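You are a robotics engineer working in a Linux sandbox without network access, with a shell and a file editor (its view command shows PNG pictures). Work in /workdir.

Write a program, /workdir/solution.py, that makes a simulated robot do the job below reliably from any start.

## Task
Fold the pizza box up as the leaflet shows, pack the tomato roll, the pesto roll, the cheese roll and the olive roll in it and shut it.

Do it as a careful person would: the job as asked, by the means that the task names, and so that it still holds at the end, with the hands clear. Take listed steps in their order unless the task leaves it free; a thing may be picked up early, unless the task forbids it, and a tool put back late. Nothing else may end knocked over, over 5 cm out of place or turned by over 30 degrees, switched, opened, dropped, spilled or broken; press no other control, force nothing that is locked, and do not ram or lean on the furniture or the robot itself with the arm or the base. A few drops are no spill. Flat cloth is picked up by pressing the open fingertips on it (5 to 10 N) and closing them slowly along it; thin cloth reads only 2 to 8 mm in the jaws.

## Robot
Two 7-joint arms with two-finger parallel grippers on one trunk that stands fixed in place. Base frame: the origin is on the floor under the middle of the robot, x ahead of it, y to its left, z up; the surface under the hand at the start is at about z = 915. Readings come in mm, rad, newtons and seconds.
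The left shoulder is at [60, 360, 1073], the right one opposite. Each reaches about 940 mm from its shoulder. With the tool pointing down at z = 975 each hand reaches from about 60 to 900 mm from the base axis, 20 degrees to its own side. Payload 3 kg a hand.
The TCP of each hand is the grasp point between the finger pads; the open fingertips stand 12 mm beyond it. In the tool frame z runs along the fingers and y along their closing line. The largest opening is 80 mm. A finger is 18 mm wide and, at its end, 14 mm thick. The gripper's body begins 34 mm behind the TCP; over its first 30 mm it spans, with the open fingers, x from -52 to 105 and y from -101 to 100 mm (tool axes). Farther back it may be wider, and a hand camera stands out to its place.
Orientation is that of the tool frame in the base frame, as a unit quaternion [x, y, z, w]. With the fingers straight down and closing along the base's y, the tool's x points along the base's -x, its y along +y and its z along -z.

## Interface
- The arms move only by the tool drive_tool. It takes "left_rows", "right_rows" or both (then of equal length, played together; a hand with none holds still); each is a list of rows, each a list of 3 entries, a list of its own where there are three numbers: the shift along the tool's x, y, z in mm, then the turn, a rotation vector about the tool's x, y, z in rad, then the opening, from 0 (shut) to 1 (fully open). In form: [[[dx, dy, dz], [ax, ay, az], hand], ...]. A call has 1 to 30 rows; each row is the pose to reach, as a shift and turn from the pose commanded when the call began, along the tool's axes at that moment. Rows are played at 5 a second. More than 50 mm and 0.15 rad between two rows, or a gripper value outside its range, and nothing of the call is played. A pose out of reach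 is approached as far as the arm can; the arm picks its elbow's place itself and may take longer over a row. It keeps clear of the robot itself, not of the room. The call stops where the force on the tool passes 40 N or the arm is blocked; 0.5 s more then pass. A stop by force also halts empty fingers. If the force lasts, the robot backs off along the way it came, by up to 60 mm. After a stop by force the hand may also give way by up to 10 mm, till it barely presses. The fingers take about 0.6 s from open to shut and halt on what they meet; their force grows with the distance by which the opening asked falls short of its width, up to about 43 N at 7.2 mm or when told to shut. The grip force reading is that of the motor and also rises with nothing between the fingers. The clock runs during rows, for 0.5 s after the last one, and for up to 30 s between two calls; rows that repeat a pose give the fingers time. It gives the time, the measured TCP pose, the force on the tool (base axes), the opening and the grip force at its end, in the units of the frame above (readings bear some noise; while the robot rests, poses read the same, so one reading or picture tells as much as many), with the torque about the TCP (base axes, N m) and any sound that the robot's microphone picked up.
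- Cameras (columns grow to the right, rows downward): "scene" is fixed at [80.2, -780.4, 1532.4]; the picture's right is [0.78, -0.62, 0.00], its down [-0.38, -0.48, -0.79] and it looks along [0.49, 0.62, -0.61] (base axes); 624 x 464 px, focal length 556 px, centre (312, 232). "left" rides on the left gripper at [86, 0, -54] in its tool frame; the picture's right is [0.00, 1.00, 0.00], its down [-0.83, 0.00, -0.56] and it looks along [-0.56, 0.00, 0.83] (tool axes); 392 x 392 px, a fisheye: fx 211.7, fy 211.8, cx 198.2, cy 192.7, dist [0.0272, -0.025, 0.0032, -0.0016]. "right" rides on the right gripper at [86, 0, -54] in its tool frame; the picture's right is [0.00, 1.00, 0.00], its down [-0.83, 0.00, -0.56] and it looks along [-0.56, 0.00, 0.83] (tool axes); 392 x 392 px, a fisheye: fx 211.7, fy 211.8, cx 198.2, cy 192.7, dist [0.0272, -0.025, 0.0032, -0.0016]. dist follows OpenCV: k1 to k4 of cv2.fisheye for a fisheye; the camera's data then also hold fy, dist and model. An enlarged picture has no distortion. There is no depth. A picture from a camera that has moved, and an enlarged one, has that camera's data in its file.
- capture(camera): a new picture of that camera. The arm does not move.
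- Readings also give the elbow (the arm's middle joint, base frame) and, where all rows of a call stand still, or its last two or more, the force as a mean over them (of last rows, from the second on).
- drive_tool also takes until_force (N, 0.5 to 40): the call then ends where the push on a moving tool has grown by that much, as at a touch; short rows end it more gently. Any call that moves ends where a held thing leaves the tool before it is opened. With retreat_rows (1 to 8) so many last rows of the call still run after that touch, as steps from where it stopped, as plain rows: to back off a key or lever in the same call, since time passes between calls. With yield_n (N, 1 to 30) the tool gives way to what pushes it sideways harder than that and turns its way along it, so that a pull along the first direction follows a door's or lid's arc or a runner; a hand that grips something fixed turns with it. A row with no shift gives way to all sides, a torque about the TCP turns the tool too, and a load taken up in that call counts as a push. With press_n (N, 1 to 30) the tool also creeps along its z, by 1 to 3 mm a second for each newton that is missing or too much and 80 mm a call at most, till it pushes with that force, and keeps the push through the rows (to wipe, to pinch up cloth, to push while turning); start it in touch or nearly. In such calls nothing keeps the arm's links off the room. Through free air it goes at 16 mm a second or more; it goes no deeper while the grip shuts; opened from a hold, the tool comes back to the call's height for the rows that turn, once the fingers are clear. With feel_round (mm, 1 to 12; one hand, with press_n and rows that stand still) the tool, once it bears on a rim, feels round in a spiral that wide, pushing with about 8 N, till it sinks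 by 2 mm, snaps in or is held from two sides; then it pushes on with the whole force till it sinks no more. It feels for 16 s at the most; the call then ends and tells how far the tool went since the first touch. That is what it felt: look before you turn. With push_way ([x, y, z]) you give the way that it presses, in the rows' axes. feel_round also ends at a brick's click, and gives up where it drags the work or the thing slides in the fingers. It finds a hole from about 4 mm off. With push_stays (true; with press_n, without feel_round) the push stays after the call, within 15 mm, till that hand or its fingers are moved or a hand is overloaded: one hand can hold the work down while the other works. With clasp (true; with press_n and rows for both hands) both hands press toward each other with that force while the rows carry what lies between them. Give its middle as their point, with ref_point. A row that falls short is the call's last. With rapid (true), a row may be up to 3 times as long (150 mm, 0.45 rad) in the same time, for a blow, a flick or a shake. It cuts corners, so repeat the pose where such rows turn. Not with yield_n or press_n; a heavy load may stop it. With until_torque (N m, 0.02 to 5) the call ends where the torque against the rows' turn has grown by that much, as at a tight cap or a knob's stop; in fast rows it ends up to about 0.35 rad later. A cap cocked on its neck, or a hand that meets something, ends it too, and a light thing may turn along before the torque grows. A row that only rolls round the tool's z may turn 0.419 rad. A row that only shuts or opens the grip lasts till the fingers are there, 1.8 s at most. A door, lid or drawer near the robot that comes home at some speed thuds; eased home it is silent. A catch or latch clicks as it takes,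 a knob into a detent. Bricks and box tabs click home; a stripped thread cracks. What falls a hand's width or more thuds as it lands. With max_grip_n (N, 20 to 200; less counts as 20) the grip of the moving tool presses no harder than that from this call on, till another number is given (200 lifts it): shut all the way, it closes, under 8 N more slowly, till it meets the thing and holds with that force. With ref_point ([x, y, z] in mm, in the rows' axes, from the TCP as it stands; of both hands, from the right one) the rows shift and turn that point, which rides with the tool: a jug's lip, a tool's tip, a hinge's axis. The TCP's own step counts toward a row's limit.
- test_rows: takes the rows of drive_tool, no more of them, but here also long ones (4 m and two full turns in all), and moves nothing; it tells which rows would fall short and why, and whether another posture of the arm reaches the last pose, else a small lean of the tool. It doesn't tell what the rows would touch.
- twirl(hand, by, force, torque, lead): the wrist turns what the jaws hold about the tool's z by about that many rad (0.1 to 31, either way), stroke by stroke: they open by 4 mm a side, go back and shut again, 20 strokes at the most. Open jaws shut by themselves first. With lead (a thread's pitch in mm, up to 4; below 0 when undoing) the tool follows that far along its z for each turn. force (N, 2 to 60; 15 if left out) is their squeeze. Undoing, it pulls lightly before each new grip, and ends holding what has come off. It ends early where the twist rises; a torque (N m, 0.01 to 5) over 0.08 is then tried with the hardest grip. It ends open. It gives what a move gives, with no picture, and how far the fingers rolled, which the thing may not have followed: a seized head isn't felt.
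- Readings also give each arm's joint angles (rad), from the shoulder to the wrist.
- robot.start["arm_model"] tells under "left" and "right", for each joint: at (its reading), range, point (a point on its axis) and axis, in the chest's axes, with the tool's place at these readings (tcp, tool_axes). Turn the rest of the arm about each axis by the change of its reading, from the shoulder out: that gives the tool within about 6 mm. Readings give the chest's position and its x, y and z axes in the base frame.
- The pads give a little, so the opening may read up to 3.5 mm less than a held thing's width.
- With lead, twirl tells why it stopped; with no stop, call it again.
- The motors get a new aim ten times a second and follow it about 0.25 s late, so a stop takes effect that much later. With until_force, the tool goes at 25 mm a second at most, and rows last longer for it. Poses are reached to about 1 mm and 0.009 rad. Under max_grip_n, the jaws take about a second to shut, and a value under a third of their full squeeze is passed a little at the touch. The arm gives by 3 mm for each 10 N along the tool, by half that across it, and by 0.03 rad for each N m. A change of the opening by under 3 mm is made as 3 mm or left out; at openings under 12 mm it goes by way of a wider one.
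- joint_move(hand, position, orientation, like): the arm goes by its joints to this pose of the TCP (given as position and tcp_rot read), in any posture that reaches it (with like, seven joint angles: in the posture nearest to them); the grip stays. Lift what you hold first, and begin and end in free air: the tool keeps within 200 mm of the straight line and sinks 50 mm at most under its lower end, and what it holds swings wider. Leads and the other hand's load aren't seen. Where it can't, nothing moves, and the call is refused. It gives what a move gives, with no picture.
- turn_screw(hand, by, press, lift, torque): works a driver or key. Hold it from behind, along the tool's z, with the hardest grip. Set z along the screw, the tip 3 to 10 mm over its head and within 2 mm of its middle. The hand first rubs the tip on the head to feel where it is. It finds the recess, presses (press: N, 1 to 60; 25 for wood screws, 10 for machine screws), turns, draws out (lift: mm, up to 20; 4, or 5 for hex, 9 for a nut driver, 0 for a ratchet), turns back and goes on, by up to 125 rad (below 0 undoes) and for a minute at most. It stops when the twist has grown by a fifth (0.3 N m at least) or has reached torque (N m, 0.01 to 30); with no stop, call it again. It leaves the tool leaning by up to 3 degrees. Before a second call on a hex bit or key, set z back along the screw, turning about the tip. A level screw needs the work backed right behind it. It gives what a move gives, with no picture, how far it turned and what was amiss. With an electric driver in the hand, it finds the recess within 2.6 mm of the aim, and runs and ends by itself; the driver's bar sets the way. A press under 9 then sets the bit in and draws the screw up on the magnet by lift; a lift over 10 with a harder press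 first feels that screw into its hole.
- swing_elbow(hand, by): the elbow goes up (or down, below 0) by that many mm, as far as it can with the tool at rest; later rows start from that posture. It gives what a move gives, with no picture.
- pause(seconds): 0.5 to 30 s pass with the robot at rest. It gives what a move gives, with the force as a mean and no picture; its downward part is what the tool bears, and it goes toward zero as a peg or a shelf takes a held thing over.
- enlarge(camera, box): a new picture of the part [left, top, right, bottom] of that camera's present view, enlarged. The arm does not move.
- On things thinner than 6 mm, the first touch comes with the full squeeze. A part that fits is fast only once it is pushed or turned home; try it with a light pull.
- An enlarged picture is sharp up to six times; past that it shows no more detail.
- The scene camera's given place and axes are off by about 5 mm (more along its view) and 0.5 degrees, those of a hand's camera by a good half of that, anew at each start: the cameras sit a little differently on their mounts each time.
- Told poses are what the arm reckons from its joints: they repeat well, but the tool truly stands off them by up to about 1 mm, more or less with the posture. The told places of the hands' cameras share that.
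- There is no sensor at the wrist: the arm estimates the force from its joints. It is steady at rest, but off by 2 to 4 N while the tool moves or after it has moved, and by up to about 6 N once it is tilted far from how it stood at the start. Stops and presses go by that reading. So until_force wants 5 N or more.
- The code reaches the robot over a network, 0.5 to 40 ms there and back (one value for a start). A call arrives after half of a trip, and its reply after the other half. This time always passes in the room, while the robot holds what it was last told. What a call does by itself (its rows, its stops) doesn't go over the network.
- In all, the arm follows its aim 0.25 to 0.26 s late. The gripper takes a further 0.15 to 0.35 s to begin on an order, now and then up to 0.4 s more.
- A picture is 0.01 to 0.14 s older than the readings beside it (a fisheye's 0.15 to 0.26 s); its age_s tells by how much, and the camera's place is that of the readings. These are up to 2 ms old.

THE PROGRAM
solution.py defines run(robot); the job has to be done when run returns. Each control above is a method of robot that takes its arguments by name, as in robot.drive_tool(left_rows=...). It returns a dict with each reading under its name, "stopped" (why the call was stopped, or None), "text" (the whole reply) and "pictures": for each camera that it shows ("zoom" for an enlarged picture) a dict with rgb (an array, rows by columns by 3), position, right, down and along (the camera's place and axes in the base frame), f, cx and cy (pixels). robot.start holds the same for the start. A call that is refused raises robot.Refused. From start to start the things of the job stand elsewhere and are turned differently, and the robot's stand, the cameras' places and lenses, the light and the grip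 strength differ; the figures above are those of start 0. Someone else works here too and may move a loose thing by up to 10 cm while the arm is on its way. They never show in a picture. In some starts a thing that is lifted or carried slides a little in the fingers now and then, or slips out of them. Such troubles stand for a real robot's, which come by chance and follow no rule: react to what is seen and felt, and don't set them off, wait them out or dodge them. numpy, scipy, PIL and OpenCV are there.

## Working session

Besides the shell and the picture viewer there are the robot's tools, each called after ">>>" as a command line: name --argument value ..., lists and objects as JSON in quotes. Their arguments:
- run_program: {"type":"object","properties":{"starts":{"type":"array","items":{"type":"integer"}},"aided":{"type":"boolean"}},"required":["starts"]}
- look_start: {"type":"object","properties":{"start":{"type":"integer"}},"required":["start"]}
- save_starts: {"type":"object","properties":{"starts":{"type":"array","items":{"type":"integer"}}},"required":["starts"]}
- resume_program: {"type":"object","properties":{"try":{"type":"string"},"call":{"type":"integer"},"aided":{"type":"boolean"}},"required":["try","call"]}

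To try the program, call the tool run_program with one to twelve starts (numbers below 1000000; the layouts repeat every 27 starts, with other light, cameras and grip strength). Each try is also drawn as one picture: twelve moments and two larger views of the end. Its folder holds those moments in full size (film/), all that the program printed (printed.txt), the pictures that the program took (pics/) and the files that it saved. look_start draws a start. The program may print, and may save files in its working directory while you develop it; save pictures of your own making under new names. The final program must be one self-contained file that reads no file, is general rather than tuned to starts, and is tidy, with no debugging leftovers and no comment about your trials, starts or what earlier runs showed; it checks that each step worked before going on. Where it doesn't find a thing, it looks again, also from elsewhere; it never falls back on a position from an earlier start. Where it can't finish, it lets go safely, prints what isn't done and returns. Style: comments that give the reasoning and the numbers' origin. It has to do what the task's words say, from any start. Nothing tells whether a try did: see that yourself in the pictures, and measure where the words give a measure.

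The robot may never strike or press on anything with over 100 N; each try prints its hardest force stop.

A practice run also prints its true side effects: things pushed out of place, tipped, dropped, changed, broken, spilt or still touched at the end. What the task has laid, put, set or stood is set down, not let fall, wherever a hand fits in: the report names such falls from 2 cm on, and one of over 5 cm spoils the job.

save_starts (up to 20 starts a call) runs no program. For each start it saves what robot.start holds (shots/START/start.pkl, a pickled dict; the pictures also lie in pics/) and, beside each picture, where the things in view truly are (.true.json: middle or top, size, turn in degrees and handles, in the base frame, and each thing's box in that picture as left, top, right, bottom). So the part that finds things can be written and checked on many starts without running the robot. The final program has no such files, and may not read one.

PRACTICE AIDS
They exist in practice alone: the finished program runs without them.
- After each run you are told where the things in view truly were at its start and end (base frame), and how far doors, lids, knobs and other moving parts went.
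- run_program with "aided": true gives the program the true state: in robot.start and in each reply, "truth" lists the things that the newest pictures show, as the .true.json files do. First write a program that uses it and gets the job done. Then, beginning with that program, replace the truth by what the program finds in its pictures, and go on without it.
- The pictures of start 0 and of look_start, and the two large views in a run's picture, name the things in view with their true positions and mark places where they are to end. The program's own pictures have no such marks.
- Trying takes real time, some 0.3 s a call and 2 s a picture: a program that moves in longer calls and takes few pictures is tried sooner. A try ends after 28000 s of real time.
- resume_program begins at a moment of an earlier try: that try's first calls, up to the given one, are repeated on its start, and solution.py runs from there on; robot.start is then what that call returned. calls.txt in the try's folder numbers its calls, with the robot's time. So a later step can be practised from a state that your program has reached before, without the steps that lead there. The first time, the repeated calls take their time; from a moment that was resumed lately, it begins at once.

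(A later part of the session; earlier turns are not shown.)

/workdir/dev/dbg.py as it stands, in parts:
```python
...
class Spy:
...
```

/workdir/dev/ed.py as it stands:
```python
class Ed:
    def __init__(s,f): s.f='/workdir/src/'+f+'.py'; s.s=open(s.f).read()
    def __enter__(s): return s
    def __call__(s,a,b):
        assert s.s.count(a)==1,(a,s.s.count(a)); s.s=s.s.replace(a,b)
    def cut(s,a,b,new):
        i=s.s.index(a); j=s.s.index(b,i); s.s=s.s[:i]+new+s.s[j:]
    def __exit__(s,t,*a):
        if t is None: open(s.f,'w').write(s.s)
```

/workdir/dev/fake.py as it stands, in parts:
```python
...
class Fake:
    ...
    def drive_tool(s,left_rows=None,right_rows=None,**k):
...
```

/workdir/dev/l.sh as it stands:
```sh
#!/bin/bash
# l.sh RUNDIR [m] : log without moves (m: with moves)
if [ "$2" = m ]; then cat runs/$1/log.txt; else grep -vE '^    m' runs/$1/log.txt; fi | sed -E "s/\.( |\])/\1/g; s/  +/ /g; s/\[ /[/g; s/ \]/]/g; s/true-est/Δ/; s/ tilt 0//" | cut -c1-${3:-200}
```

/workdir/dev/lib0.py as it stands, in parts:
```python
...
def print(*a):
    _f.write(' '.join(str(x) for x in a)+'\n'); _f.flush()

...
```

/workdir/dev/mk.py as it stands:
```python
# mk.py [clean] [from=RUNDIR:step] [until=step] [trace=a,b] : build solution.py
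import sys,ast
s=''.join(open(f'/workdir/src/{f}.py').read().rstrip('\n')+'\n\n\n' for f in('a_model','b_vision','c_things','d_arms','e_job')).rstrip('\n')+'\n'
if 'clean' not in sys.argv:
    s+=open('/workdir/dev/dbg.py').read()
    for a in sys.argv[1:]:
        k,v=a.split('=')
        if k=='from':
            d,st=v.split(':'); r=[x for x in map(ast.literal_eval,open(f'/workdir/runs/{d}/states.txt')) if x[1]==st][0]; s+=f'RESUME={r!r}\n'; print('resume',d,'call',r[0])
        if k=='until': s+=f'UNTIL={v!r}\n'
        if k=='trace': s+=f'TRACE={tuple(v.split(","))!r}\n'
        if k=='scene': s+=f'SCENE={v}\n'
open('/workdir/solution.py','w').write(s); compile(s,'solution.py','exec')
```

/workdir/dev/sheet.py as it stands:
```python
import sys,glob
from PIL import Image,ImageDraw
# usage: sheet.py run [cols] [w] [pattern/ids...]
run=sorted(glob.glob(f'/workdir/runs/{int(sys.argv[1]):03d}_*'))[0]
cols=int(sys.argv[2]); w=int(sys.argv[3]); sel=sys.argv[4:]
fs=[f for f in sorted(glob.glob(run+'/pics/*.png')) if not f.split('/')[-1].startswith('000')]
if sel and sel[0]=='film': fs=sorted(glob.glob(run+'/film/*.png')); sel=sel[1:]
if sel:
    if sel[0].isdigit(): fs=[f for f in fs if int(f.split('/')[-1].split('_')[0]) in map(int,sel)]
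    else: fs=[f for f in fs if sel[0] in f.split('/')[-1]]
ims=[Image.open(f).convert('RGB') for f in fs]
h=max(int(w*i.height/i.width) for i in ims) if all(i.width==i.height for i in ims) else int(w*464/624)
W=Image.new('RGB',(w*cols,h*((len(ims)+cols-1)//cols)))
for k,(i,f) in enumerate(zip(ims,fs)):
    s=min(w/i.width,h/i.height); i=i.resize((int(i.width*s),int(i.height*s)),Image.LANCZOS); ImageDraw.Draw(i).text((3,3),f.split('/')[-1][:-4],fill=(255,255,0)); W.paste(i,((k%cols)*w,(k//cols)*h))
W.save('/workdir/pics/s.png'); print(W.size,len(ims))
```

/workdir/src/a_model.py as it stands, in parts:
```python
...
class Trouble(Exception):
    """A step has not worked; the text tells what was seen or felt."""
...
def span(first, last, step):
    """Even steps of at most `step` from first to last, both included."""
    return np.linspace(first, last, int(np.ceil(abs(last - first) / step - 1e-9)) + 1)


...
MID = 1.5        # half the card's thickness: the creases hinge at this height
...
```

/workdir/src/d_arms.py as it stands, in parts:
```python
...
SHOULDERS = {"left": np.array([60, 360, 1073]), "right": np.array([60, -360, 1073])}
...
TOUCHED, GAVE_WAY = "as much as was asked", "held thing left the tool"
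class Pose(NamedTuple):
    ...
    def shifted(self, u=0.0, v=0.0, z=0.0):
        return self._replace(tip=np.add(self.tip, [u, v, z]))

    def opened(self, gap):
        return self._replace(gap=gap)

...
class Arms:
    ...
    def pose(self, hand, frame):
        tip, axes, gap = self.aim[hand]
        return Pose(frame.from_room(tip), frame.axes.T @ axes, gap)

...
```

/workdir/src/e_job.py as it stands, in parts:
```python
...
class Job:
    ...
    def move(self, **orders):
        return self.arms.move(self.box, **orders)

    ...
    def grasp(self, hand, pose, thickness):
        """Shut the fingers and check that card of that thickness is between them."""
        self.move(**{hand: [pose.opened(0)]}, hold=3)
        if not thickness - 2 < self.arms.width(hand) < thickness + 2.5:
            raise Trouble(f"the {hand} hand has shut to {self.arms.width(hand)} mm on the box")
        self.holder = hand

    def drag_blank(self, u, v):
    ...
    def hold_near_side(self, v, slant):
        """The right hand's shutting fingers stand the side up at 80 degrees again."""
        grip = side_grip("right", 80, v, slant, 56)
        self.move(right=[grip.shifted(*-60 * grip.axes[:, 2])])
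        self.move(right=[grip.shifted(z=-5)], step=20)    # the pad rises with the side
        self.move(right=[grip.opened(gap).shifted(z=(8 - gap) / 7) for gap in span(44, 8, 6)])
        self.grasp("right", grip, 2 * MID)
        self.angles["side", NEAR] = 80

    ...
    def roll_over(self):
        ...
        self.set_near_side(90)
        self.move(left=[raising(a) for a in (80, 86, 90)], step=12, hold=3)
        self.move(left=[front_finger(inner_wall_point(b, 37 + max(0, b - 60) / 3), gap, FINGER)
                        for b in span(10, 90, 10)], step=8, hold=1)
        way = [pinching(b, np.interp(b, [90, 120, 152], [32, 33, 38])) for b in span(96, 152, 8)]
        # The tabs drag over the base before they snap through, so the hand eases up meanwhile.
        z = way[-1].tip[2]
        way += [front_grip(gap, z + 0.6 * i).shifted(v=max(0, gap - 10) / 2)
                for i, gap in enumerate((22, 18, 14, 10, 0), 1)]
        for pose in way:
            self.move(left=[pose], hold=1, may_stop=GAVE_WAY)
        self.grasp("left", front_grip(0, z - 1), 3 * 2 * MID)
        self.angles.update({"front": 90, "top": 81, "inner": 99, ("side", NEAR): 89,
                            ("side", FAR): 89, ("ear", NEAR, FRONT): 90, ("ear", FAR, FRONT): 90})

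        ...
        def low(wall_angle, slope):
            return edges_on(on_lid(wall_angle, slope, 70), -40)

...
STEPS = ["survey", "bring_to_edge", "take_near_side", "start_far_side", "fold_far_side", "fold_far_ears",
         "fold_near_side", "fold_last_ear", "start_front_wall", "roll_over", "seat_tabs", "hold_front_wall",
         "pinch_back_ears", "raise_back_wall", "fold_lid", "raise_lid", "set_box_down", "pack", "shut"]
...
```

```bash
cd /workdir && bash dev/l.sh 047_start0 && bash dev/l.sh 047_start0 m | tail -22; python3 dev/sheet.py 47 3 520 film
```

```text
== survey call 0 t 0
 #0 fit ok [630 -218.1 173.6] share 0.99 doubt 0.4 | 
 #2 fit ok [630.8 -218.5 173.6] share 0.98 doubt 0.3 Δ u 2.6 v 1.8 yaw 0.4 | 
 #4 fit ok [627.1 -217 173.6] share 0.97 doubt 0.4 Δ u -1.3 v 2.9 yaw 0.4 | 
 #6 fit ok [630.2 -218.6 173.7] share 0.97 doubt 0.4 Δ u 2.1 v 1.6 yaw 0.3 | 
 calib right [-0.8 -3.5 -1.9 -0.3 -0.2 0.1] share 0.98 Δ u 0.0 v -0.0 yaw 0.5
 end Δ u 0.0 v -0.0 yaw 0.5
== bring_to_edge call 9 t 11
 #11 fit ok [628.5 -219.4 173.5] share 0.99 doubt 0.3 Δ u 0.5 v 0.6 yaw 0.5 | 
 #18 fit ok [540.7 -219 174.9] share 0.98 doubt 0.4 Δ u 0.7 v 0.0 yaw 0.1 | 
 #24 fit ok [551 -218.8 179.6] share 0.97 doubt 0.4 Δ u 1.0 v -0.7 yaw 0.4 | 
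 #31 fit ok [513.6 -219.6 180] share 0.96 doubt 0.4 Δ u 1.6 v -0.6 yaw -0.0 | 
 end Δ u 1.6 v -0.6 yaw -0.0
== take_near_side call 32 t 45
 room 1 [436 -644.6 915] counter [436 -220 180]
 #36 fit ok [513.4 -214.9 180.2] share 0.73 doubt 0.5 Δ u 1.4 v 4.1 yaw -0.2 | 
 #38 fit ok [513.9 -216.5 180.3] share 0.92 doubt 0.4 Δ u 1.9 v 2.5 yaw -0.3 | 
 calib left [-3 -2.8 3.1 -0.4 0.1 0.1] share 0.97 Δ u 0.7 v 0.5 yaw -0.3
 room -1 [436 12.5 915] counter [436 -220 180]
 #41 fit ok [513.4 -219.3 180] share 0.97 doubt 0.4 Δ u 1.4 v -0.3 yaw -0.0 | 
 end Δ u 0.4 v -0.3 yaw -0.0
== start_far_side call 47 t 75
 #52 fit ok [516.8 -218.6 180.2] share 0.92 doubt 0.6 {('side', -1): 8} Δ u 1.8 v -0.6 yaw -0.2 | Fwing=14 Fside=10 Nside=11
 gauge ('side', -1) 8.823529411764707 true 10.2
 end Fwing=14 Fside=10 Nside=11 Δ u 1.8 v -0.6 yaw -0.2
== fold_far_side call 53 t 89
 slid to [512.5 -217.2 180] depth 76.0
 #60 fit ok [516.4 -218.9 180.1] share 0.91 doubt 0.5 {('side', -1): 81} Δ u 1.4 v 0.1 yaw -0.1 | Fbe=-1 Fside=77 Nside=11
 gauge ('side', -1) 77.91666666666666 true 77.4
 end Fbe=-1 Fside=77 Nside=11 Δ u 1.4 v 0.1 yaw -0.1
== fold_far_ears call 61 t 111
 #71 fit ok [517.3 -218.6 179.9] share 0.93 doubt 0.5 Δ u 3.3 v 0.4 yaw 0.1 | Fbe=69 Ffe=72 Fside=75 Nside=11
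 gauge ('ear', -1, -1) 71.35135135135135 true 71.5
 gauge ('ear', -1, 1) 68.37837837837837 true 69.2
 end Fbe=69 Ffe=72 Fside=75 Nside=11 Δ u 3.3 v 0.4 yaw 0.1
== fold_near_side call 72 t 137
 slid to [526 -217.2 180] depth 90.0
 #78 fit ok [519.1 -218.6 179.8] share 0.90 doubt 0.5 Δ u 2.1 v -0.6 yaw 0.2 | Fbe=69 Ffe=71 Nside=79
 #84 fit ok [518.6 -219.1 179.8] share 0.93 doubt 0.4 Δ u 1.6 v -1.1 yaw 0.2 | Fbe=69 Ffe=71 Nbe=68 Nside=79
 gauge ('ear', 1, 1) 71.35135135135135 true 68.4
 end Fbe=69 Ffe=71 Nbe=68 Nside=79 Δ u 1.6 v -1.1 yaw 0.2
== fold_last_ear call 85 t 162
 #89 fit ok [520 -218.4 179] share 0.85 doubt 0.7 {('side', 1): 55} Δ u -1.0 v -0.4 yaw -0.0 | Fbe=69 Ffe=71 Nbe=68
 #95 fit ok [522.7 -219.6 178.7] share 0.87 doubt 0.4 Δ u 0.7 v -0.6 yaw 0.3 | Fbe=69 Ffe=71 Nbe=68 Nside=79
 #101 fit ok [522.3 -219.1 178.8] share 0.79 doubt 0.4 Δ u 0.3 v -0.1 yaw 0.2 | Fbe=69 Ffe=71 Nbe=68 Nfe=69 Nside=79
 gauge ('ear', 1, -1) 71.35135135135135 true 69.3
 gauge ('ear', -1, -1) 71.35135135135135 true 71.2
 end Fbe=69 Ffe=71 Nbe=68 Nfe=69 Nside=79 Δ u 0.3 v -0.1 yaw 0.2
== start_front_wall call 102 t 192
FAILED start_front_wall Trouble('the right hand has shut to 9.0 mm on the box') ['start_front_wall:1004', 'hold_near_side:981', 'grasp:826']
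 scene Ffe=71 Fside=75 Nbe=68 Nfe=69 Nside=59 Δ u -13.7 v 1.6 yaw -0.8
 left Ffe=71 Fside=75 Nbe=68 Nfe=69 Nside=59 Δ u -13.7 v 1.6 yaw -0.8
 right Ffe=71 Fside=75 Nbe=68 Nfe=69 Nside=59 Δ u -13.7 v 1.6 yaw -0.8
 m94 look:731 t178 L [-24.9 -127 163.9] e [-0.4 0 -0.1] F [-1.2 -0.6 0.8] w 79.7 g 0.0 
 #95 fit ok [522.7 -219.6 178.7] share 0.87 doubt 0.4 Δ u 0.7 v -0.6 yaw 0.3 | Fbe=69 Ffe=71 Nbe=68 Nside=79
 m96 fold_ear:933 t180 L [118 -126 11.7] e [-0.3 0 -0.3] F [-0.1 -1.3 0.6] w 0.0 g 33.9 
 m98 fold_ear:934 t188 L [50.4 -79.1 19.3] e [-0.4 -0.1 0.3] F [-1.8 -2.5 0.6] w 0.0 g 33.2 
 m99 fold_ear:936 t190 L [66.4 -118.8 97.6] e [-0.3 -0.4 -0.2] F [-2.3 -0.6 0] w 0.0 g 33.8 
 m100 look:731 t192 L [-24.7 -127.5 163.6] e [-0.3 -0.5 -0.4] F [-0.3 -0.8 1] w 79.7 g 0.1 
 #101 fit ok [522.3 -219.1 178.8] share 0.79 doubt 0.4 Δ u 0.3 v -0.1 yaw 0.2 | Fbe=69 Ffe=71 Nbe=68 Nfe=69 Nside=79
 gauge ('ear', 1, -1) 71.35135135135135 true 69.3
 gauge ('ear', -1, -1) 71.35135135135135 true 71.2
 end Fbe=69 Ffe=71 Nbe=68 Nfe=69 Nside=79 Δ u 0.3 v -0.1 yaw 0.2
== start_front_wall call 102 t 192
 m103 start_front_wall:1002 t194 L [57.7 -405.9 234.1] e [0.7 -0.4 0.1] F [-1.7 0.5 -0.6] w 79.7 g 0.0 
 m104 let_go_of_near_side:971 t197 R [92.3 59 27.8] e [-0.5 1.3 2.7] F [-0.3 -0.5 -1.2] w 55.7 g 0.1 
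 m105 let_go_of_near_side:972 t198 R [100.9 80 69.2] e [0.3 1.2 -0.6] F [-0.3 -0.9 -1.4] w 55.7 g 0.0 
 m106 hold_near_side:978 t200 R [101.4 -39.4 83.8] e [0.4 0.4 -0.2] F [-1.9 -0 0.5] w 55.7 g 0.1 
 m107 hold_near_side:979 t201 R [91.3 -44.6 19.4] e [0.7 0.4 -0.7] F [-0.9 1.4 0.8] w 55.7 g 0.1 
 m108 hold_near_side:980 t203 R [90.4 -44.3 26.4] e [-0.3 0.7 1.3] F [0.1 -0.5 1.6] w 9.0 g 7.5 
 m109 grasp:824 t210 R [90.4 -44.2 26.4] e [-0.3 0.8 1.3] F [-0.3 -0.2 1.4] w 9.0 g 6.6 
FAILED start_front_wall Trouble('the right hand has shut to 9.0 mm on the box') ['start_front_wall:1004', 'hold_near_side:981', 'grasp:826']
 scene Ffe=71 Fside=75 Nbe=68 Nfe=69 Nside=59 Δ u -13.7 v 1.6 yaw -0.8
 left Ffe=71 Fside=75 Nbe=68 Nfe=69 Nside=59 Δ u -13.7 v 1.6 yaw -0.8
 right Ffe=71 Fside=75 Nbe=68 Nfe=69 Nside=59 Δ u -13.7 v 1.6 yaw -0.8
(1560, 1544) 12
```

View /workdir/pics/s.png

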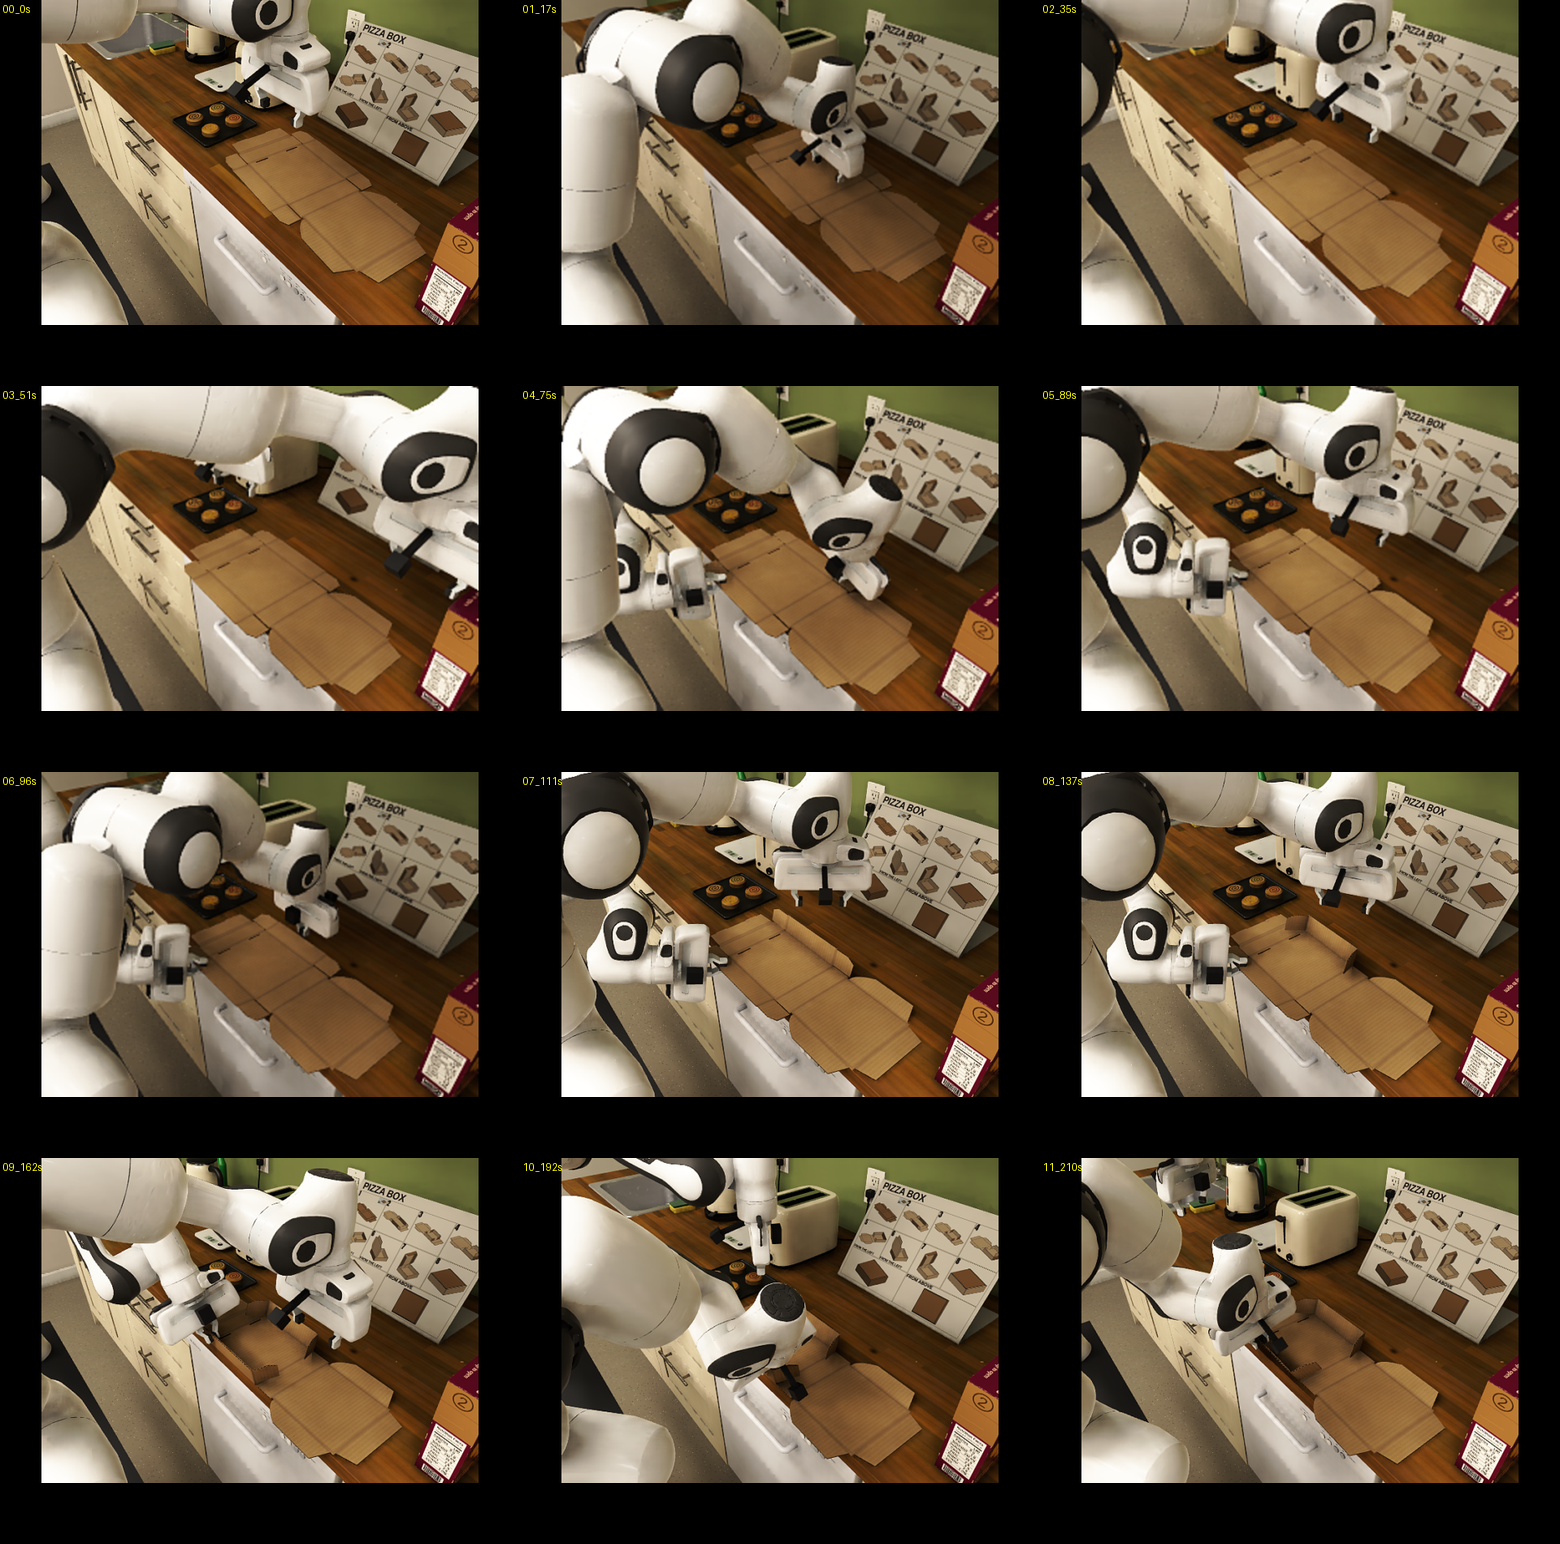

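```bash
cd /workdir && ls runs/047_start0/pics | tail -8; bash dev/l.sh 047_start0 m | grep -E "m(8[6-9]|9[0-4]) "; bash dev/l.sh 046_start0 m | grep -E "hold_near|let_go|grasp|fit" | tail -24; sed -n '/^ *10[4-9]/p' runs/047_start0/calls.txt | cut -c1-300
```

```text
123_scene.json
123_scene.png
132_scene.json
132_scene.png
133_left.json
133_left.png
134_right.json
134_right.png
 m86 let_go_of_near_side:971 t164 L [93.2 -64.8 29.1] e [-0.3 -0.3 0.2] F [-1.1 0.2 0.9] w 55.7 g 0.0 
 m87 let_go_of_near_side:972 t165 L [100.4 -86.5 72.4] e [-0.9 0.1 -0.6] F [-1.5 0.5 0.3] w 55.7 g 0.1 
 m88 look:731 t168 L [-24.4 -127.5 163.5] e [0.1 -0.5 -0.5] F [-0.8 -1.5 0.1] w 79.7 g 0.0 
 m90 hold_near_side:978 t171 R [100.1 83.8 78.8] e [-0 0.5 0.1] F [0.2 -0.1 -1.4] w 56.0 g 0.0 
 m91 hold_near_side:979 t173 R [91 59 19.9] e [0.3 1 -0.2] F [0.5 0.2 0] w 56.0 g 0.1 
 m92 hold_near_side:980 t175 R [88.6 59.1 29.1] e [-2.1 1.1 4] F [-3.2 -1.3 7.3] w 3.5 g 18.8 
 m93 grasp:824 t177 R [89.5 58.9 27.9] e [-1.1 0.9 2.8] F [-1.3 0.9 6.3] w 2.6 g 43.0 
 m94 look:731 t178 L [-24.9 -127 163.9] e [-0.4 0 -0.1] F [-1.2 -0.6 0.8] w 79.7 g 0.0 
 #99 fit ok [520.6 -218.4 180.1] share 0.94 doubt 0.3 Δ u 2.6 v -0.4 yaw 0.9 tilt 1 | Fbe=68 Ffe=71 Nbe=70 Nside=79
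 m101 let_go_of_near_side:977 t187 L [93.9 -63.7 29.8] e [-0.4 0.1 0.4] F [-0.6 -0.3 0.9] w 55.7 g 0.1 
 m102 let_go_of_near_side:978 t188 L [101.6 -85.8 73.1] e [-0.7 0.2 -0.4] F [-1.4 1.2 0.3] w 55.7 g 0.0 
 #104 fit ok [524.3 -219.8 180.1] share 0.83 doubt 0.8 {('side', 1): 52} Δ u 2.3 v -1.8 yaw -0.1 | Fbe=68 Ffe=71 Nbe=70
 m105 hold_near_side:984 t194 R [100.7 82.4 78.3] e [0.6 -1 -0.4] F [-0 -0.3 -1.1] w 56.0 g 0.0 
 m106 hold_near_side:985 t196 R [91.5 58.6 24.8] e [0.9 0.6 -0.3] F [0.2 -0.4 -1.4] w 56.0 g 0.0 
 m107 hold_near_side:986 t198 R [90.1 58.9 27] e [-0.6 0.9 1.9] F [-1 -1.2 3.8] w 10.2 g 10.4 
 m108 grasp:830 t199 R [86.8 59.1 32.1] e [-3.8 1.1 7] F [-5.2 0.2 14.1] w 2.6 g 42.6 
 #110 fit ok [530.5 -218.7 179.1] share 0.67 doubt 0.6 Δ u -1.5 v -0.7 yaw 0.9 | Fbe=68 Ffe=71 Nbe=70 Nside=77
 #116 fit ok [529.5 -219.2 179.3] share 0.72 doubt 0.5 Δ u -0.5 v -1.2 yaw 0.7 | Fbe=68 Ffe=71 Nbe=70 Nfe=70 Nside=78
 m119 let_go_of_near_side:977 t220 R [92.3 61.1 32.4] e [-2.7 1.1 7.3] F [0.3 0.1 -1.9] w 56.0 g 0.1 
 m120 let_go_of_near_side:978 t221 R [102.7 81.2 69.7] e [0.1 -0 -0.1] F [0.4 -0.3 -2] w 56.0 g 0.0 
 m121 hold_near_side:984 t223 R [101.4 -40.1 83.9] e [0.4 -0.3 -0.1] F [-0.7 -0 -0.1] w 56.0 g 0.1 
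 m122 hold_near_side:985 t224 R [91 -44.7 25] e [0.3 0.3 -0.1] F [-0.5 0.5 0.1] w 56.0 g 0.1 
 m123 hold_near_side:986 t226 R [90.5 -44.8 26.2] e [-0.2 0.2 1.1] F [-2.2 0.8 1.7] w 9.6 g 6.6 
 m124 grasp:830 t228 R [88.3 -45.9 32.5] e [-2.3 -0.9 7.3] F [-5.6 0.3 14.7] w 2.6 g 43.4 
 m127 let_go_of_near_side:977 t239 R [89.8 -46.1 32.3] e [-0.9 -1.1 7.1] F [-0.5 0.5 1.4] w 55.7 g 0.2 
 m128 let_go_of_near_side:978 t240 R [99.1 -40.5 73.7] e [-0.3 0.1 -0.5] F [-0.7 -0.6 -1.3] w 55.7 g 0.0 
 m129 hold_near_side:984 t241 R [100.3 83.2 78.6] e [0.2 -0.2 -0.1] F [0.4 -1.2 -0.8] w 55.7 g 0.1 
 m130 hold_near_side:985 t242 R [91.3 57.8 24.8] e [0.6 -0.2 -0.4] F [1.3 0.2 -0.7] w 55.7 g 0.1 
 m131 hold_near_side:986 t244 R [90 58.1 27.3] e [-0.7 0.1 2.2] F [-0.8 -0.2 4] w 9.9 g 11.8 
 m132 grasp:830 t246 R [87.9 58.4 31.5] e [-2.8 0.4 6.4] F [-3.5 -0.8 11.9] w 2.6 g 43.2 
 #134 fit ok [535.5 -219 178.6] share 0.64 doubt 0.4 {'front': 26} Δ u 0.5 v -0.9 yaw 0.4 | front=23 Ffe=70 Nbe=69 Nfe=69 Nside=78
 #138 fit ok [526.3 -216.6 179.8] share 0.60 doubt 0.5 {'front': 24} Δ u -1.7 v -0.6 yaw 0.2 | front=23 Ffe=70 Nbe=69 Nfe=69 Nside=77
104 197.1 s drive_tool
105 198.1 s drive_tool
106 199.5 s drive_tool
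107 200.8 s drive_tool
108 203.3 s drive_tool
109 209.5 s drive_tool
```

```bash
cd /workdir && cat > solution.py <<'E'
def run(robot):
    def go(rows):
        r = robot.drive_tool(right_rows=rows)
        print(r['t'], r['right_gripper_width'], r['right_grip_force'], r['stopped'], '|', [l for l in r['text'].split('\n') if not l.startswith(('left','right','chest','t:'))])
    print(robot.start['t'], robot.start['right_gripper_width'], robot.start['right_grip_force'], [l for l in robot.start['text'].split('\n') if not l.startswith(('left','right','chest','t:'))])
    z=[0,0,0]
    go([[z,z,0.0]]*4)
    go([[z,z,0.0]]*2)
    go([[z,z,0.2]]*2)
    go([[z,z,0.0]]*4)
E
```

```text
(no output)
```

>>> resume_program --try "047_start0" --call 108 --aided true

```text
start 0: the program ran to its end; ended at 213 s after 4 calls; force stops 0; side effects: pizza box right side is still touched; picture: runs/048_start0/film.png
truly, at the start (base frame, mm): pizza box middle [628.0, -220.0, 916.0], turned 174.0 degrees; tomato roll middle [637.0, 67.0, 929.0], turned -88.0 degrees; pizza box inside top [627.0, -221.0, 918.0], turned 174.0 degrees; pesto roll middle [634.0, 151.0, 929.0], turned -18.0 degrees; cheese roll middle [553.0, 64.0, 929.0], turned 52.0 degrees; olive roll middle [550.0, 147.0, 929.0], turned 122.0 degrees; pizza box right back ear middle [505.0, -322.0, 916.0], turned to 0.0 degrees (shut 90.0, open 0.0); pizza box right side middle [518.0, -207.0, 916.0], turned to 0.0 degrees (shut 90.0, open 0.0); pizza box back wall middle [615.0, -335.0, 916.0], turned to -0.0 degrees (shut 90.0, open 0.0); pizza box right lid wing middle [502.0, -437.0, 916.0], turned to 0.0 degrees (shut 90.0, open 0.0); pizza box lid middle [603.0, -444.0, 916.0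], turned to 0.0 degrees (shut 90.0, open 0.0); pizza box right front ear middle [531.0, -91.0, 916.0], turned to -0.0 degrees (shut 90.0, open 0.0); pizza box left back ear middle [725.0, -346.0, 916.0], turned to 0.0 degrees (shut 90.0, open 0.0); pizza box front wall middle [640.0, -104.0, 916.0], turned to -0.0 degrees (shut 90.0, open 0.0); pizza box left side middle [738.0, -232.0, 916.0], turned to 0.0 degrees (shut 90.0, open 0.0); kitchen scale tare button middle [726.0, 277.0, 934.0], slid to -0.0 (shut 0.0, open 2.0)
truly, at the end (base frame, mm): pizza box middle [528.0, -218.0, 916.0], turned 178.0 degrees; tomato roll middle [637.0, 67.0, 929.0], turned -88.0 degrees; pizza box inside top [528.0, -219.0, 918.0], turned 178.0 degrees; pesto roll middle [634.0, 151.0, 929.0], turned -18.0 degrees; cheese roll middle [553.0, 64.0, 929.0], turned 52.0 degrees; olive roll middle [550.0, 147.0, 929.0], turned 122.0 degrees; pizza box right side middle [436.0, -215.0, 940.0], turned to 76.8 degrees (shut 90.0, open 0.0); pizza box right front ear middle [465.0, -117.0, 946.0], turned to 68.9 degrees (shut 90.0, open 0.0); pizza box front wall middle [531.0, -102.0, 917.0], turned to 0.0 degrees (shut 90.0, open 0.0); pizza box right back ear middle [457.0, -314.0, 946.0], turned to 68.0 degrees (shut 90.0, open 0.0); pizza box wall top middle [532.0, -74.0, 917.0], turned to -0.0 degrees (shut 90.0, open 0.0); pizza box inner wall middle [533.0, -47.0, 917.0], turned to -0.0 degrees (shut 90.0, open 0.0); pizza box left front ear middle [597.0, -122.0, 947.0], turned to 71.1 degrees (shut 90.0, open 0.0); pizza box back wall middle [524.0, -333.0, 917.0], turned to 0.0 degrees (shut 90.0, open 0.0); pizza box left side middle [621.0, -220.0, 940.0], turned to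 74.7 degrees (shut 90.0, open 0.0); dishwasher heat dry button middle [448.0, -317.0, 803.0], slid to -0.0 (shut 0.0, open 2.0)
truly, parts that move: pizza box right back ear turns from 90 (shut) to 0 (open) degrees: 0 at the start, 0 to 123 on the way, 68 at the end; pizza box right side turns from 90 (shut) to 0 (open) degrees: 0 at the start, -0.2 to 98.7 on the way, 76.8 at the end; pizza box back wall turns from 90 (shut) to 0 (open) degrees: -0 at the start, -0.2 to 7.1 on the way, 0 at the end; pizza box right lid wing turns from 90 (shut) to 0 (open) degrees: 0 at the start, -0.4 to 0 on the way, -0.1 at the end; pizza box lid turns from 90 (shut) to 0 (open) degrees: 0 at the start, -0.1 to 1.9 on the way, 0 at the end; pizza box right front ear turns from 90 (shut) to 0 (open) degrees: -0 at the start, -0 to 124.6 on the way, 68.9 at the end; pizza box left back ear turns from 90 (shut) to 0 (open) degrees: 0 at the start, -1.2 to 124.9 on the way, 68.8 at the end; pizza box front wall turns from 90 (shut) to 0 (open) degrees: -0 at the start, -0 to 0.2 on the way, 0 at the end
203.3 9.0 7.2 []
209.5 9.0 6.4 None | []
210.4 9.0 6.7 None | []
211.7 15.7 0.1 None | []
213.4 2.6 43.6 None | []
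```

```bash
cd /workdir && python3 - <<'E'
exec(open('/workdir/dev/ed.py').read())
with Ed('e_job') as e:
    e('''        self.move(right=[grip.shifted(z=-5)], step=20)    # the pad rises with the side
        self.move(right=[grip.opened(gap).shifted(z=(8 - gap) / 7) for gap in span(44, 8, 6)])
        self.grasp("right", grip, 2 * MID)
''','''        low = grip.shifted(z=-5)
        self.move(right=[low], step=20)
        self.move(right=[low.opened(gap) for gap in span(44, 14, 6)])
        self.grasp("right", low, 2 * MID)
        self.move(right=[grip.opened(0).shifted(z=3)])    # the side, in rising, has lifted the pads
''')
    e('''        self.move(**{hand: [pose.opened(0)]}, hold=3)
        if not thickness - 2 < self.arms.width(hand) < thickness + 2.5:
            raise Trouble(f"the {hand} hand has shut to {self.arms.width(hand)} mm on the box")
        self.holder = hand
''','''        for _ in range(2):
            self.move(**{hand: [pose.opened(0)]}, hold=3, may_stop=GAVE_WAY)
            width = self.arms.width(hand)
            if thickness - 2 < width < thickness + 2.5:
                self.holder = hand
                return
            self.move(**{hand: [pose.opened(width + 10)]}, hold=1)
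        raise Trouble(f"the {hand} hand has shut to {width} mm on the box, not to {thickness}")
''')
    e("enumerate((22, 18, 14, 10, 0), 1)]","enumerate((22, 19, 16, 13, 0), 1)]")
E
python3 dev/mk.py from=047_start0:start_front_wall
```

```text
resume 047_start0 call 102
```

>>> resume_program --try "047_start0" --call 102 --aided true

```text
start 0: the program crashed; ended at 192 s after 0 calls; force stops 0; side effects: pizza box right side is still touched; picture: runs/049_start0/film.png
truly, at the start (base frame, mm): pizza box middle [628.0, -220.0, 916.0], turned 174.0 degrees; tomato roll middle [637.0, 67.0, 929.0], turned -88.0 degrees; pizza box inside top [627.0, -221.0, 918.0], turned 174.0 degrees; pesto roll middle [634.0, 151.0, 929.0], turned -18.0 degrees; cheese roll middle [553.0, 64.0, 929.0], turned 52.0 degrees; olive roll middle [550.0, 147.0, 929.0], turned 122.0 degrees; pizza box right back ear middle [505.0, -322.0, 916.0], turned to 0.0 degrees (shut 90.0, open 0.0); pizza box right side middle [518.0, -207.0, 916.0], turned to 0.0 degrees (shut 90.0, open 0.0); pizza box back wall middle [615.0, -335.0, 916.0], turned to -0.0 degrees (shut 90.0, open 0.0); pizza box right lid wing middle [502.0, -437.0, 916.0], turned to 0.0 degrees (shut 90.0, open 0.0); pizza box lid middle [603.0, -444.0, 916.0], turned to 0.0 degrees (shut 90.0, open 0.0); pizza box right front ear middle [531.0, -91.0, 916.0], turned to -0.0 degrees (shut 90.0, open 0.0); pizza box left back ear middle [725.0, -346.0, 916.0], turned to 0.0 degrees (shut 90.0, open 0.0); pizza box front wall middle [640.0, -104.0, 916.0], turned to -0.0 degrees (shut 90.0, open 0.0); pizza box left side middle [738.0, -232.0, 916.0], turned to 0.0 degrees (shut 90.0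, open 0.0); kitchen scale tare button middle [726.0, 277.0, 934.0], slid to -0.0 (shut 0.0, open 2.0)
truly, at the end (base frame, mm): pizza box middle [522.0, -219.0, 916.0], turned 179.0 degrees; tomato roll middle [637.0, 67.0, 929.0], turned -88.0 degrees; pizza box inside top [522.0, -221.0, 918.0], turned 179.0 degrees; pesto roll middle [634.0, 151.0, 929.0], turned -18.0 degrees; cheese roll middle [553.0, 64.0, 929.0], turned 52.0 degrees; olive roll middle [550.0, 147.0, 929.0], turned 122.0 degrees; pizza box right back ear middle [454.0, -316.0, 945.0], turned to 68.1 degrees (shut 90.0, open 0.0); pizza box right side middle [431.0, -217.0, 940.0], turned to 79.3 degrees (shut 90.0, open 0.0); pizza box back wall middle [519.0, -335.0, 917.0], turned to 0.1 degrees (shut 90.0, open 0.0); pizza box left front ear middle [590.0, -123.0, 947.0], turned to 71.2 degrees (shut 90.0, open 0.0); dishwasher heat dry button middle [448.0, -317.0, 803.0], slid to -0.0 (shut 0.0, open 2.0); pizza box right front ear middle [460.0, -120.0, 945.0], turned to 69.3 degrees (shut 90.0, open 0.0); pizza box left back ear middle [588.0, -319.0, 946.0], turned to 68.8 degrees (shut 90.0, open 0.0); pizza box right lid wing middle [416.0, -447.0, 916.0], turned to -0.1 degrees (shut 90.0, open 0.0); pizza box front wall middle [524.0, -104.0, 917.0], turned to 0.0 degrees (shut 90.0, open 0.0); pizza box wall top middle [525.0, -76.0, 917.0], turned to -0.0 degrees (shut 90.0, open 0.0)
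truly, parts that move: pizza box right back ear turns from 90 (shut) to 0 (open) degrees: 0 at the start, 0 to 123 on the way, 68.1 at the end; pizza box right side turns from 90 (shut) to 0 (open) degrees: 0 at the start, -0.2 to 98.7 on the way, 79.3 at the end; pizza box back wall turns from 90 (shut) to 0 (open) degrees: -0 at the start, -0.2 to 7.1 on the way, 0.1 at the end; pizza box right lid wing turns from 90 (shut) to 0 (open) degrees: 0 at the start, -0.4 to 0 on the way, -0.1 at the end; pizza box lid turns from 90 (shut) to 0 (open) degrees: 0 at the start, -0.1 to 1.9 on the way, -0 at the end; pizza box right front ear turns from 90 (shut) to 0 (open) degrees: -0 at the start, -0 to 124.6 on the way, 69.3 at the end; pizza box left back ear turns from 90 (shut) to 0 (open) degrees: 0 at the start, -1.2 to 124.9 on the way, 68.8 at the end; pizza box front wall turns from 90 (shut) to 0 (open) degrees: -0 at the start, -0 to 0.2 on the way, 0 at the end
Traceback (most recent call last):
  File "solution.py", line 1361, in run
    spy = Spy(robot, RESUME[0] if RESUME else 0); job = Job(spy); steps = STEPS
                                                        ~~~^^^^^
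  File "solution.py", line 703, in __init__
    self.cameras = {hand: Camera.of(robot.start["pictures"][hand]) for hand in SHOULDERS}
                                    ~~~~~~~~~~~~~~~~~~~~~~~^^^^^^
KeyError: 'left'
```

```bash
cd /workdir && bash dev/l.sh 049_start0 && bash dev/l.sh 049_start0 m | tail -22
```

```text
(no output)
```

```bash
cd /workdir && python3 - <<'E'
s=open('dev/dbg.py').read()
s=s.replace("""    spy = Spy(robot, RESUME[0] if RESUME else 0); job = Job(spy); steps = STEPS
""","""    spy = Spy(robot, RESUME[0] if RESUME else 0)
    if RESUME:
        spy.start = dict(spy.pause(seconds=0.5)); spy.start['pictures'] = {h: {'rgb': np.zeros((392, 392, 3))} for h in SHOULDERS}
    job = Job(spy); steps = STEPS
""")
open('dev/dbg.py','w').write(s)
E
python3 dev/mk.py from=047_start0:start_front_wall
```

```text
resume 047_start0 call 102
```

>>> resume_program --try "047_start0" --call 102 --aided true

```text
start 0: the program ran to its end; ended at 354 s after 95 calls; force stops 1, the hardest at 40 N; side effects: pizza box front is still touched; pizza box inner is still touched; pizza box lid is still touched; pizza box left dust is still touched; picture: runs/050_start0/film.png
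truly, at the start (base frame, mm): pizza box middle [628.0, -220.0, 916.0], turned 174.0 degrees; tomato roll middle [637.0, 67.0, 929.0], turned -88.0 degrees; pizza box inside top [627.0, -221.0, 918.0], turned 174.0 degrees; pesto roll middle [634.0, 151.0, 929.0], turned -18.0 degrees; cheese roll middle [553.0, 64.0, 929.0], turned 52.0 degrees; olive roll middle [550.0, 147.0, 929.0], turned 122.0 degrees; pizza box right back ear middle [505.0, -322.0, 916.0], turned to 0.0 degrees (shut 90.0, open 0.0); pizza box right side middle [518.0, -207.0, 916.0], turned to 0.0 degrees (shut 90.0, open 0.0); pizza box back wall middle [615.0, -335.0, 916.0], turned to -0.0 degrees (shut 90.0, open 0.0); pizza box right lid wing middle [502.0, -437.0, 916.0], turned to 0.0 degrees (shut 90.0, open 0.0); pizza box lid middle [603.0, -444.0, 916.0], turned to 0.0 degrees (shut 90.0, open 0.0); pizza box right front ear middle [531.0, -91.0, 916.0], turned to -0.0 degrees (shut 90.0, open 0.0); pizza box left back ear middle [725.0, -346.0, 916.0], turned to 0.0 degrees (shut 90.0, open 0.0); pizza box front wall middle [640.0, -104.0, 916.0], turned to -0.0 degrees (shut 90.0, open 0.0); pizza box left side middle [738.0, -232.0, 916.0], turned to 0.0 degrees (shut 90.0, open 0.0); kitchen scale tare button middle [726.0, 277.0, 934.0], slid to -0.0 (shut 0.0, open 2.0)
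truly, at the end (base frame, mm): pizza box middle [526.0, -164.0, 917.0], turned 180.0 degrees; tomato roll middle [637.0, 67.0, 929.0], turned -88.0 degrees; pizza box inside top [526.0, -165.0, 918.0], turned 180.0 degrees; pesto roll middle [634.0, 151.0, 929.0], turned -18.0 degrees; cheese roll middle [553.0, 64.0, 929.0], turned 52.0 degrees; olive roll middle [550.0, 147.0, 929.0], turned 122.0 degrees; pizza box right front ear middle [469.0, -75.0, 942.0], turned to 89.6 degrees (shut 90.0, open 0.0); pizza box left lid wing middle [602.0, -394.0, 935.0], turned to 101.5 degrees (shut 90.0, open 0.0); pizza box inner wall middle [527.0, -79.0, 942.0], turned to 98.7 degrees (shut 90.0, open 0.0); pizza box front wall middle [527.0, -72.0, 941.0], turned to 89.6 degrees (shut 90.0, open 0.0); pizza box wall top middle [527.0, -75.0, 966.0], turned to 81.8 degrees (shut 90.0, open 0.0); pizza box lid middle [524.0, -390.0, 917.0], turned to -0.0 degrees (shut 90.0, open 0.0); pizza box right side middle [439.0, -163.0, 941.0], turned to 88.7 degrees (shut 90.0, open 0.0); pizza box lid flap middle [523.0, -496.0, 917.0], turned to 1.4 degrees (shut 90.0, open 0.0); pizza box back wall middle [525.0, -280.0, 917.0], turned to 0.2 degrees (shut 90.0, open 0.0); pizza box left side middle [613.0, -165.0, 941.0], turned to 88.8 degrees (shut 90.0, open 0.0)
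truly, parts that move: pizza box right back ear turns from 90 (shut) to 0 (open) degrees: 0 at the start, 0 to 150.8 on the way, 87.4 at the end; pizza box right side turns from 90 (shut) to 0 (open) degrees: 0 at the start, 0 to 90 on the way, 88.7 at the end; pizza box back wall turns from 90 (shut) to 0 (open) degrees: -0 at the start, -5.7 to 8.1 on the way, 0.2 at the end; pizza box right lid wing turns from 90 (shut) to 0 (open) degrees: 0 at the start, -0.1 to 0 on the way, -0.1 at the end; pizza box lid turns from 90 (shut) to 0 (open) degrees: 0 at the start, -3.5 to 11.1 on the way, -0 at the end; pizza box right front ear turns from 90 (shut) to 0 (open) degrees: -0 at the start, -0 to 90.4 on the way, 89.6 at the end; pizza box left back ear turns from 90 (shut) to 0 (open) degrees: 0 at the start, 0 to 152.7 on the way, 88.2 at the end; pizza box front wall turns from 90 (shut) to 0 (open) degrees: -0 at the start, -0 to 90.7 on the way, 89.6 at the end
FAILED fold_lid Trouble('stopped in row 2 (right hand): the force on the tool passed its limit at 40 N (the readings are from after the stop); the commanded pose is n
```

```bash
cd /workdir && bash dev/l.sh 050_start0 && bash dev/l.sh 050_start0 m | tail -22
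```

```text
== start_front_wall call 103 t 193
 #124 fit ok [522.6 -216.7 178.7] share 0.75 doubt 0.4 {'front': 26} Δ u 0.6 v -0.7 yaw 0.3 tilt 1 | front=24 inner=1 Fbe=68 Ffe=71 Nbe=68 Nside=79 top=1
 end front=24 inner=1 Fbe=68 Ffe=71 Nbe=68 Nside=79 top=1 Δ u 0.6 v -0.7 yaw 0.3 tilt 1
== roll_over call 125 t 236
 slid to [526 -216.5 180] depth 90.0
 #127 fit ok [522.4 -216.1 178.8] share 0.81 doubt 0.4 {'front': 26} Δ u 0.4 v -0.1 yaw 0.2 tilt 1 | front=24 inner=1 Fbe=68 Ffe=71 Nbe=68 Nside=79 top=1
 end back=-1 front=90 inner=109 Fbe=68 Ffe=90 Fside=88 Nbe=68 Nfe=90 Nside=89 top=72 Δ u -0.7 v 0.8 yaw 0.2 tilt 1
== seat_tabs call 147 t 265
 end back=-1 front=90 inner=97 Fbe=68 Ffe=90 Fside=89 Nbe=68 Nfe=90 Nside=89 top=82 Δ u -0.7 v 0.8 yaw 0.2 tilt 1
== hold_front_wall call 153 t 272
 end front=90 inner=98 Fbe=68 Ffe=90 Fside=89 Nbe=68 Nfe=90 Nside=89 top=82 Δ u -0.6 v -0.2 yaw 0.2
== pinch_back_ears call 159 t 279
 slid to [526 -164.6 180] depth 90.0
 #162 fit ok [527.3 -163.9 180] share 0.72 doubt 0.5 Δ u 0.3 v 0.1 yaw -0.0 | front=90 inner=98 Fbe=68 Ffe=90 Fside=89 Nbe=68 Nfe=90 Nside=89 top=82
 #174 fit ok [527.7 -163.9 180] share 0.72 doubt 0.4 Δ u 0.7 v 0.1 yaw 0.0 | front=90 inner=98 Fbe=88 Ffe=90 Fside=89 Nbe=87 Nfe=90 Nside=89 top=82
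 gauge ('ear', 1, 1) 88.82352941176471 true 87.4
 gauge ('ear', -1, 1) 88.82352941176471 true 88.3
 end front=90 inner=98 Fbe=88 Ffe=90 Fside=89 Nbe=87 Nfe=90 Nside=89 top=82 Δ u 0.7 v 0.1 yaw 0.0
== raise_back_wall call 175 t 314
 #183 fit ok [526.8 -164.4 179.8] share 0.75 doubt 0.4 {'back': 32} Δ u -0.2 v -0.4 yaw 0.2 | front=90 inner=99 Fbe=88 Ffe=90 Fside=89 flap=1 Nbe=88 Nfe=90 Nside=89 top=82
 end front=90 inner=99 Fbe=88 Ffe=90 Fside=89 flap=1 Nbe=87 Nfe=90 Nside=89 top=82 Δ u -0.2 v -0.4 yaw 0.2
== fold_lid call 184 t 329
 slid to [526 -164.6 180] depth 90.0
FAILED fold_lid Trouble('stopped in row 2 (right hand): the force on the tool passed its limit at 40 N (the readings are from after the stop); the commanded pose is now the measured one') ['fold_lid:1
 scene front=90 inner=99 Ffe=90 Fwing=93 flap=1 Nfe=90 Nside=89 top=82 Δ u 0.8 v -0.4 yaw -0.8
 left front=90 inner=99 Fwing=98 Fside=89 flap=1 Nfe=90 Nside=89 top=82 Δ u 0.8 v -0.4 yaw 0.2
 right front=90 inner=99 Fwing=102 Fside=89 flap=1 Nfe=90 Nside=89 top=82 Δ u 0.8 v -0.4 yaw 0.2
 m179 raise_back_wall:1108 t320 L [31.7 -89 19.6] e [0 -1.2 -0.4] F [-1.1 -2.5 0.9] w 9.0 g 43.3 R [0.2 284.3 69.9] e [0.2 0.7 -1.1] F [0.4 1.4 -0.3] w 80.0 g 0.0 
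 m180 raise_back_wall:1109 t325 R [-0.9 34.7 266.4] e [-0.9 0.6 -0.3] F [1.7 0.1 -1.6] w 80.0 g 0.0 
 m181 raise_back_wall:1110 t328 R [-0.3 228.2 227.7] e [-0.3 0.3 -0.1] F [-0.3 0.8 -0.1] w 80.0 g 0.1 
 m182 look:731 t329 R [33.3 200.6 273.9] e [-0.7 0.6 -0.1] F [0.2 1 -0.8] w 80.0 g 0.0 
 #183 fit ok [526.8 -164.4 179.8] share 0.75 doubt 0.4 {'back': 32} Δ u -0.2 v -0.4 yaw 0.2 | front=90 inner=99 Fbe=88 Ffe=90 Fside=89 flap=1 Nbe=88 Nfe=90 Nside=89 top=82
 end front=90 inner=99 Fbe=88 Ffe=90 Fside=89 flap=1 Nbe=87 Nfe=90 Nside=89 top=82 Δ u -0.2 v -0.4 yaw 0.2
== fold_lid call 184 t 329
 slid to [526 -164.6 180] depth 90.0
 m185 fold_on_lid:1123 t333 L [31.4 -92.3 20] e [0.4 -0.7 -0.6] F [-1.1 -0.7 1.2] w 9.3 g 43.2 R [-87.1 195 110] e [-0.5 0.6 -0.3] F [-0 1.8 2.3] w 80.0 g 0.0 
 m186 fold_on_lid:1124 t335 R [-86.8 240.5 20.5] e [-0.2 0.5 -0.6] F [1.3 0.8 0] w 80.0 g 0.1 
 m187 fold_on_lid:1125 t336 R [-68.7 240 20.8] e [-0.1 0 -0.3] F [0.7 1.6 1] w 80.0 g 0.0 
 m188 fold_on_lid:1126 t337 L [31.1 -89.3 19.6] e [0 -1.2 -0.4] F [-1.5 -1.4 1.1] w 9.3 g 43.2 
 m189 fold_on_lid:1128 t339 R [-67.7 241.1 4] e [0 1.1 0] F [-1.1 2.2 2.3] w 80.0 g 0.0 
 m190 fold_on_lid:1131 t340 R [-67.7 241 1.6] e [0.1 1 -2.4] F [4.6 0.9 20.8] w 80.0 g 0.4 
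 m191 fold_on_lid:1140 t347 R [-43.8 240.5 9.3] e [-1.5 0.5 -2.8] F [-2.1 1.2 21.1] w 28.2 g 0.0 
 m192 fold_on_lid:1141 t350 R [-43.8 240.5 9.2] e [-1.5 0.5 -2.9] F [-2.1 1.2 21] w 28.2 g 0.1 
 m193 fold_on_lid:1142 t353 R [-50.6 240.8 12.9] e [-0.5 0.8 -3.1] F [2.5 1.8 20.1] w 46.4 g 0.0 
 m194 fold_on_lid:1147 t354 R [-52 240.4 16.5] e [2.2 18.5 -60.8] F [6.1 0.8 14.9] w 65.9 g 0.1 STOP stopped in row 2 (right hand): the force on the tool passed its limit at 40 N (the readings are fro
FAILED fold_lid Trouble('stopped in row 2 (right hand): the force on the tool passed its limit at 40 N (the readings are from after the stop); the commanded pose is now the measured one') ['fold_lid:1
 scene front=90 inner=99 Ffe=90 Fwing=93 flap=1 Nfe=90 Nside=89 top=82 Δ u 0.8 v -0.4 yaw -0.8
 left front=90 inner=99 Fwing=98 Fside=89 flap=1 Nfe=90 Nside=89 top=82 Δ u 0.8 v -0.4 yaw 0.2
 right front=90 inner=99 Fwing=102 Fside=89 flap=1 Nfe=90 Nside=89 top=82 Δ u 0.8 v -0.4 yaw 0.2
```

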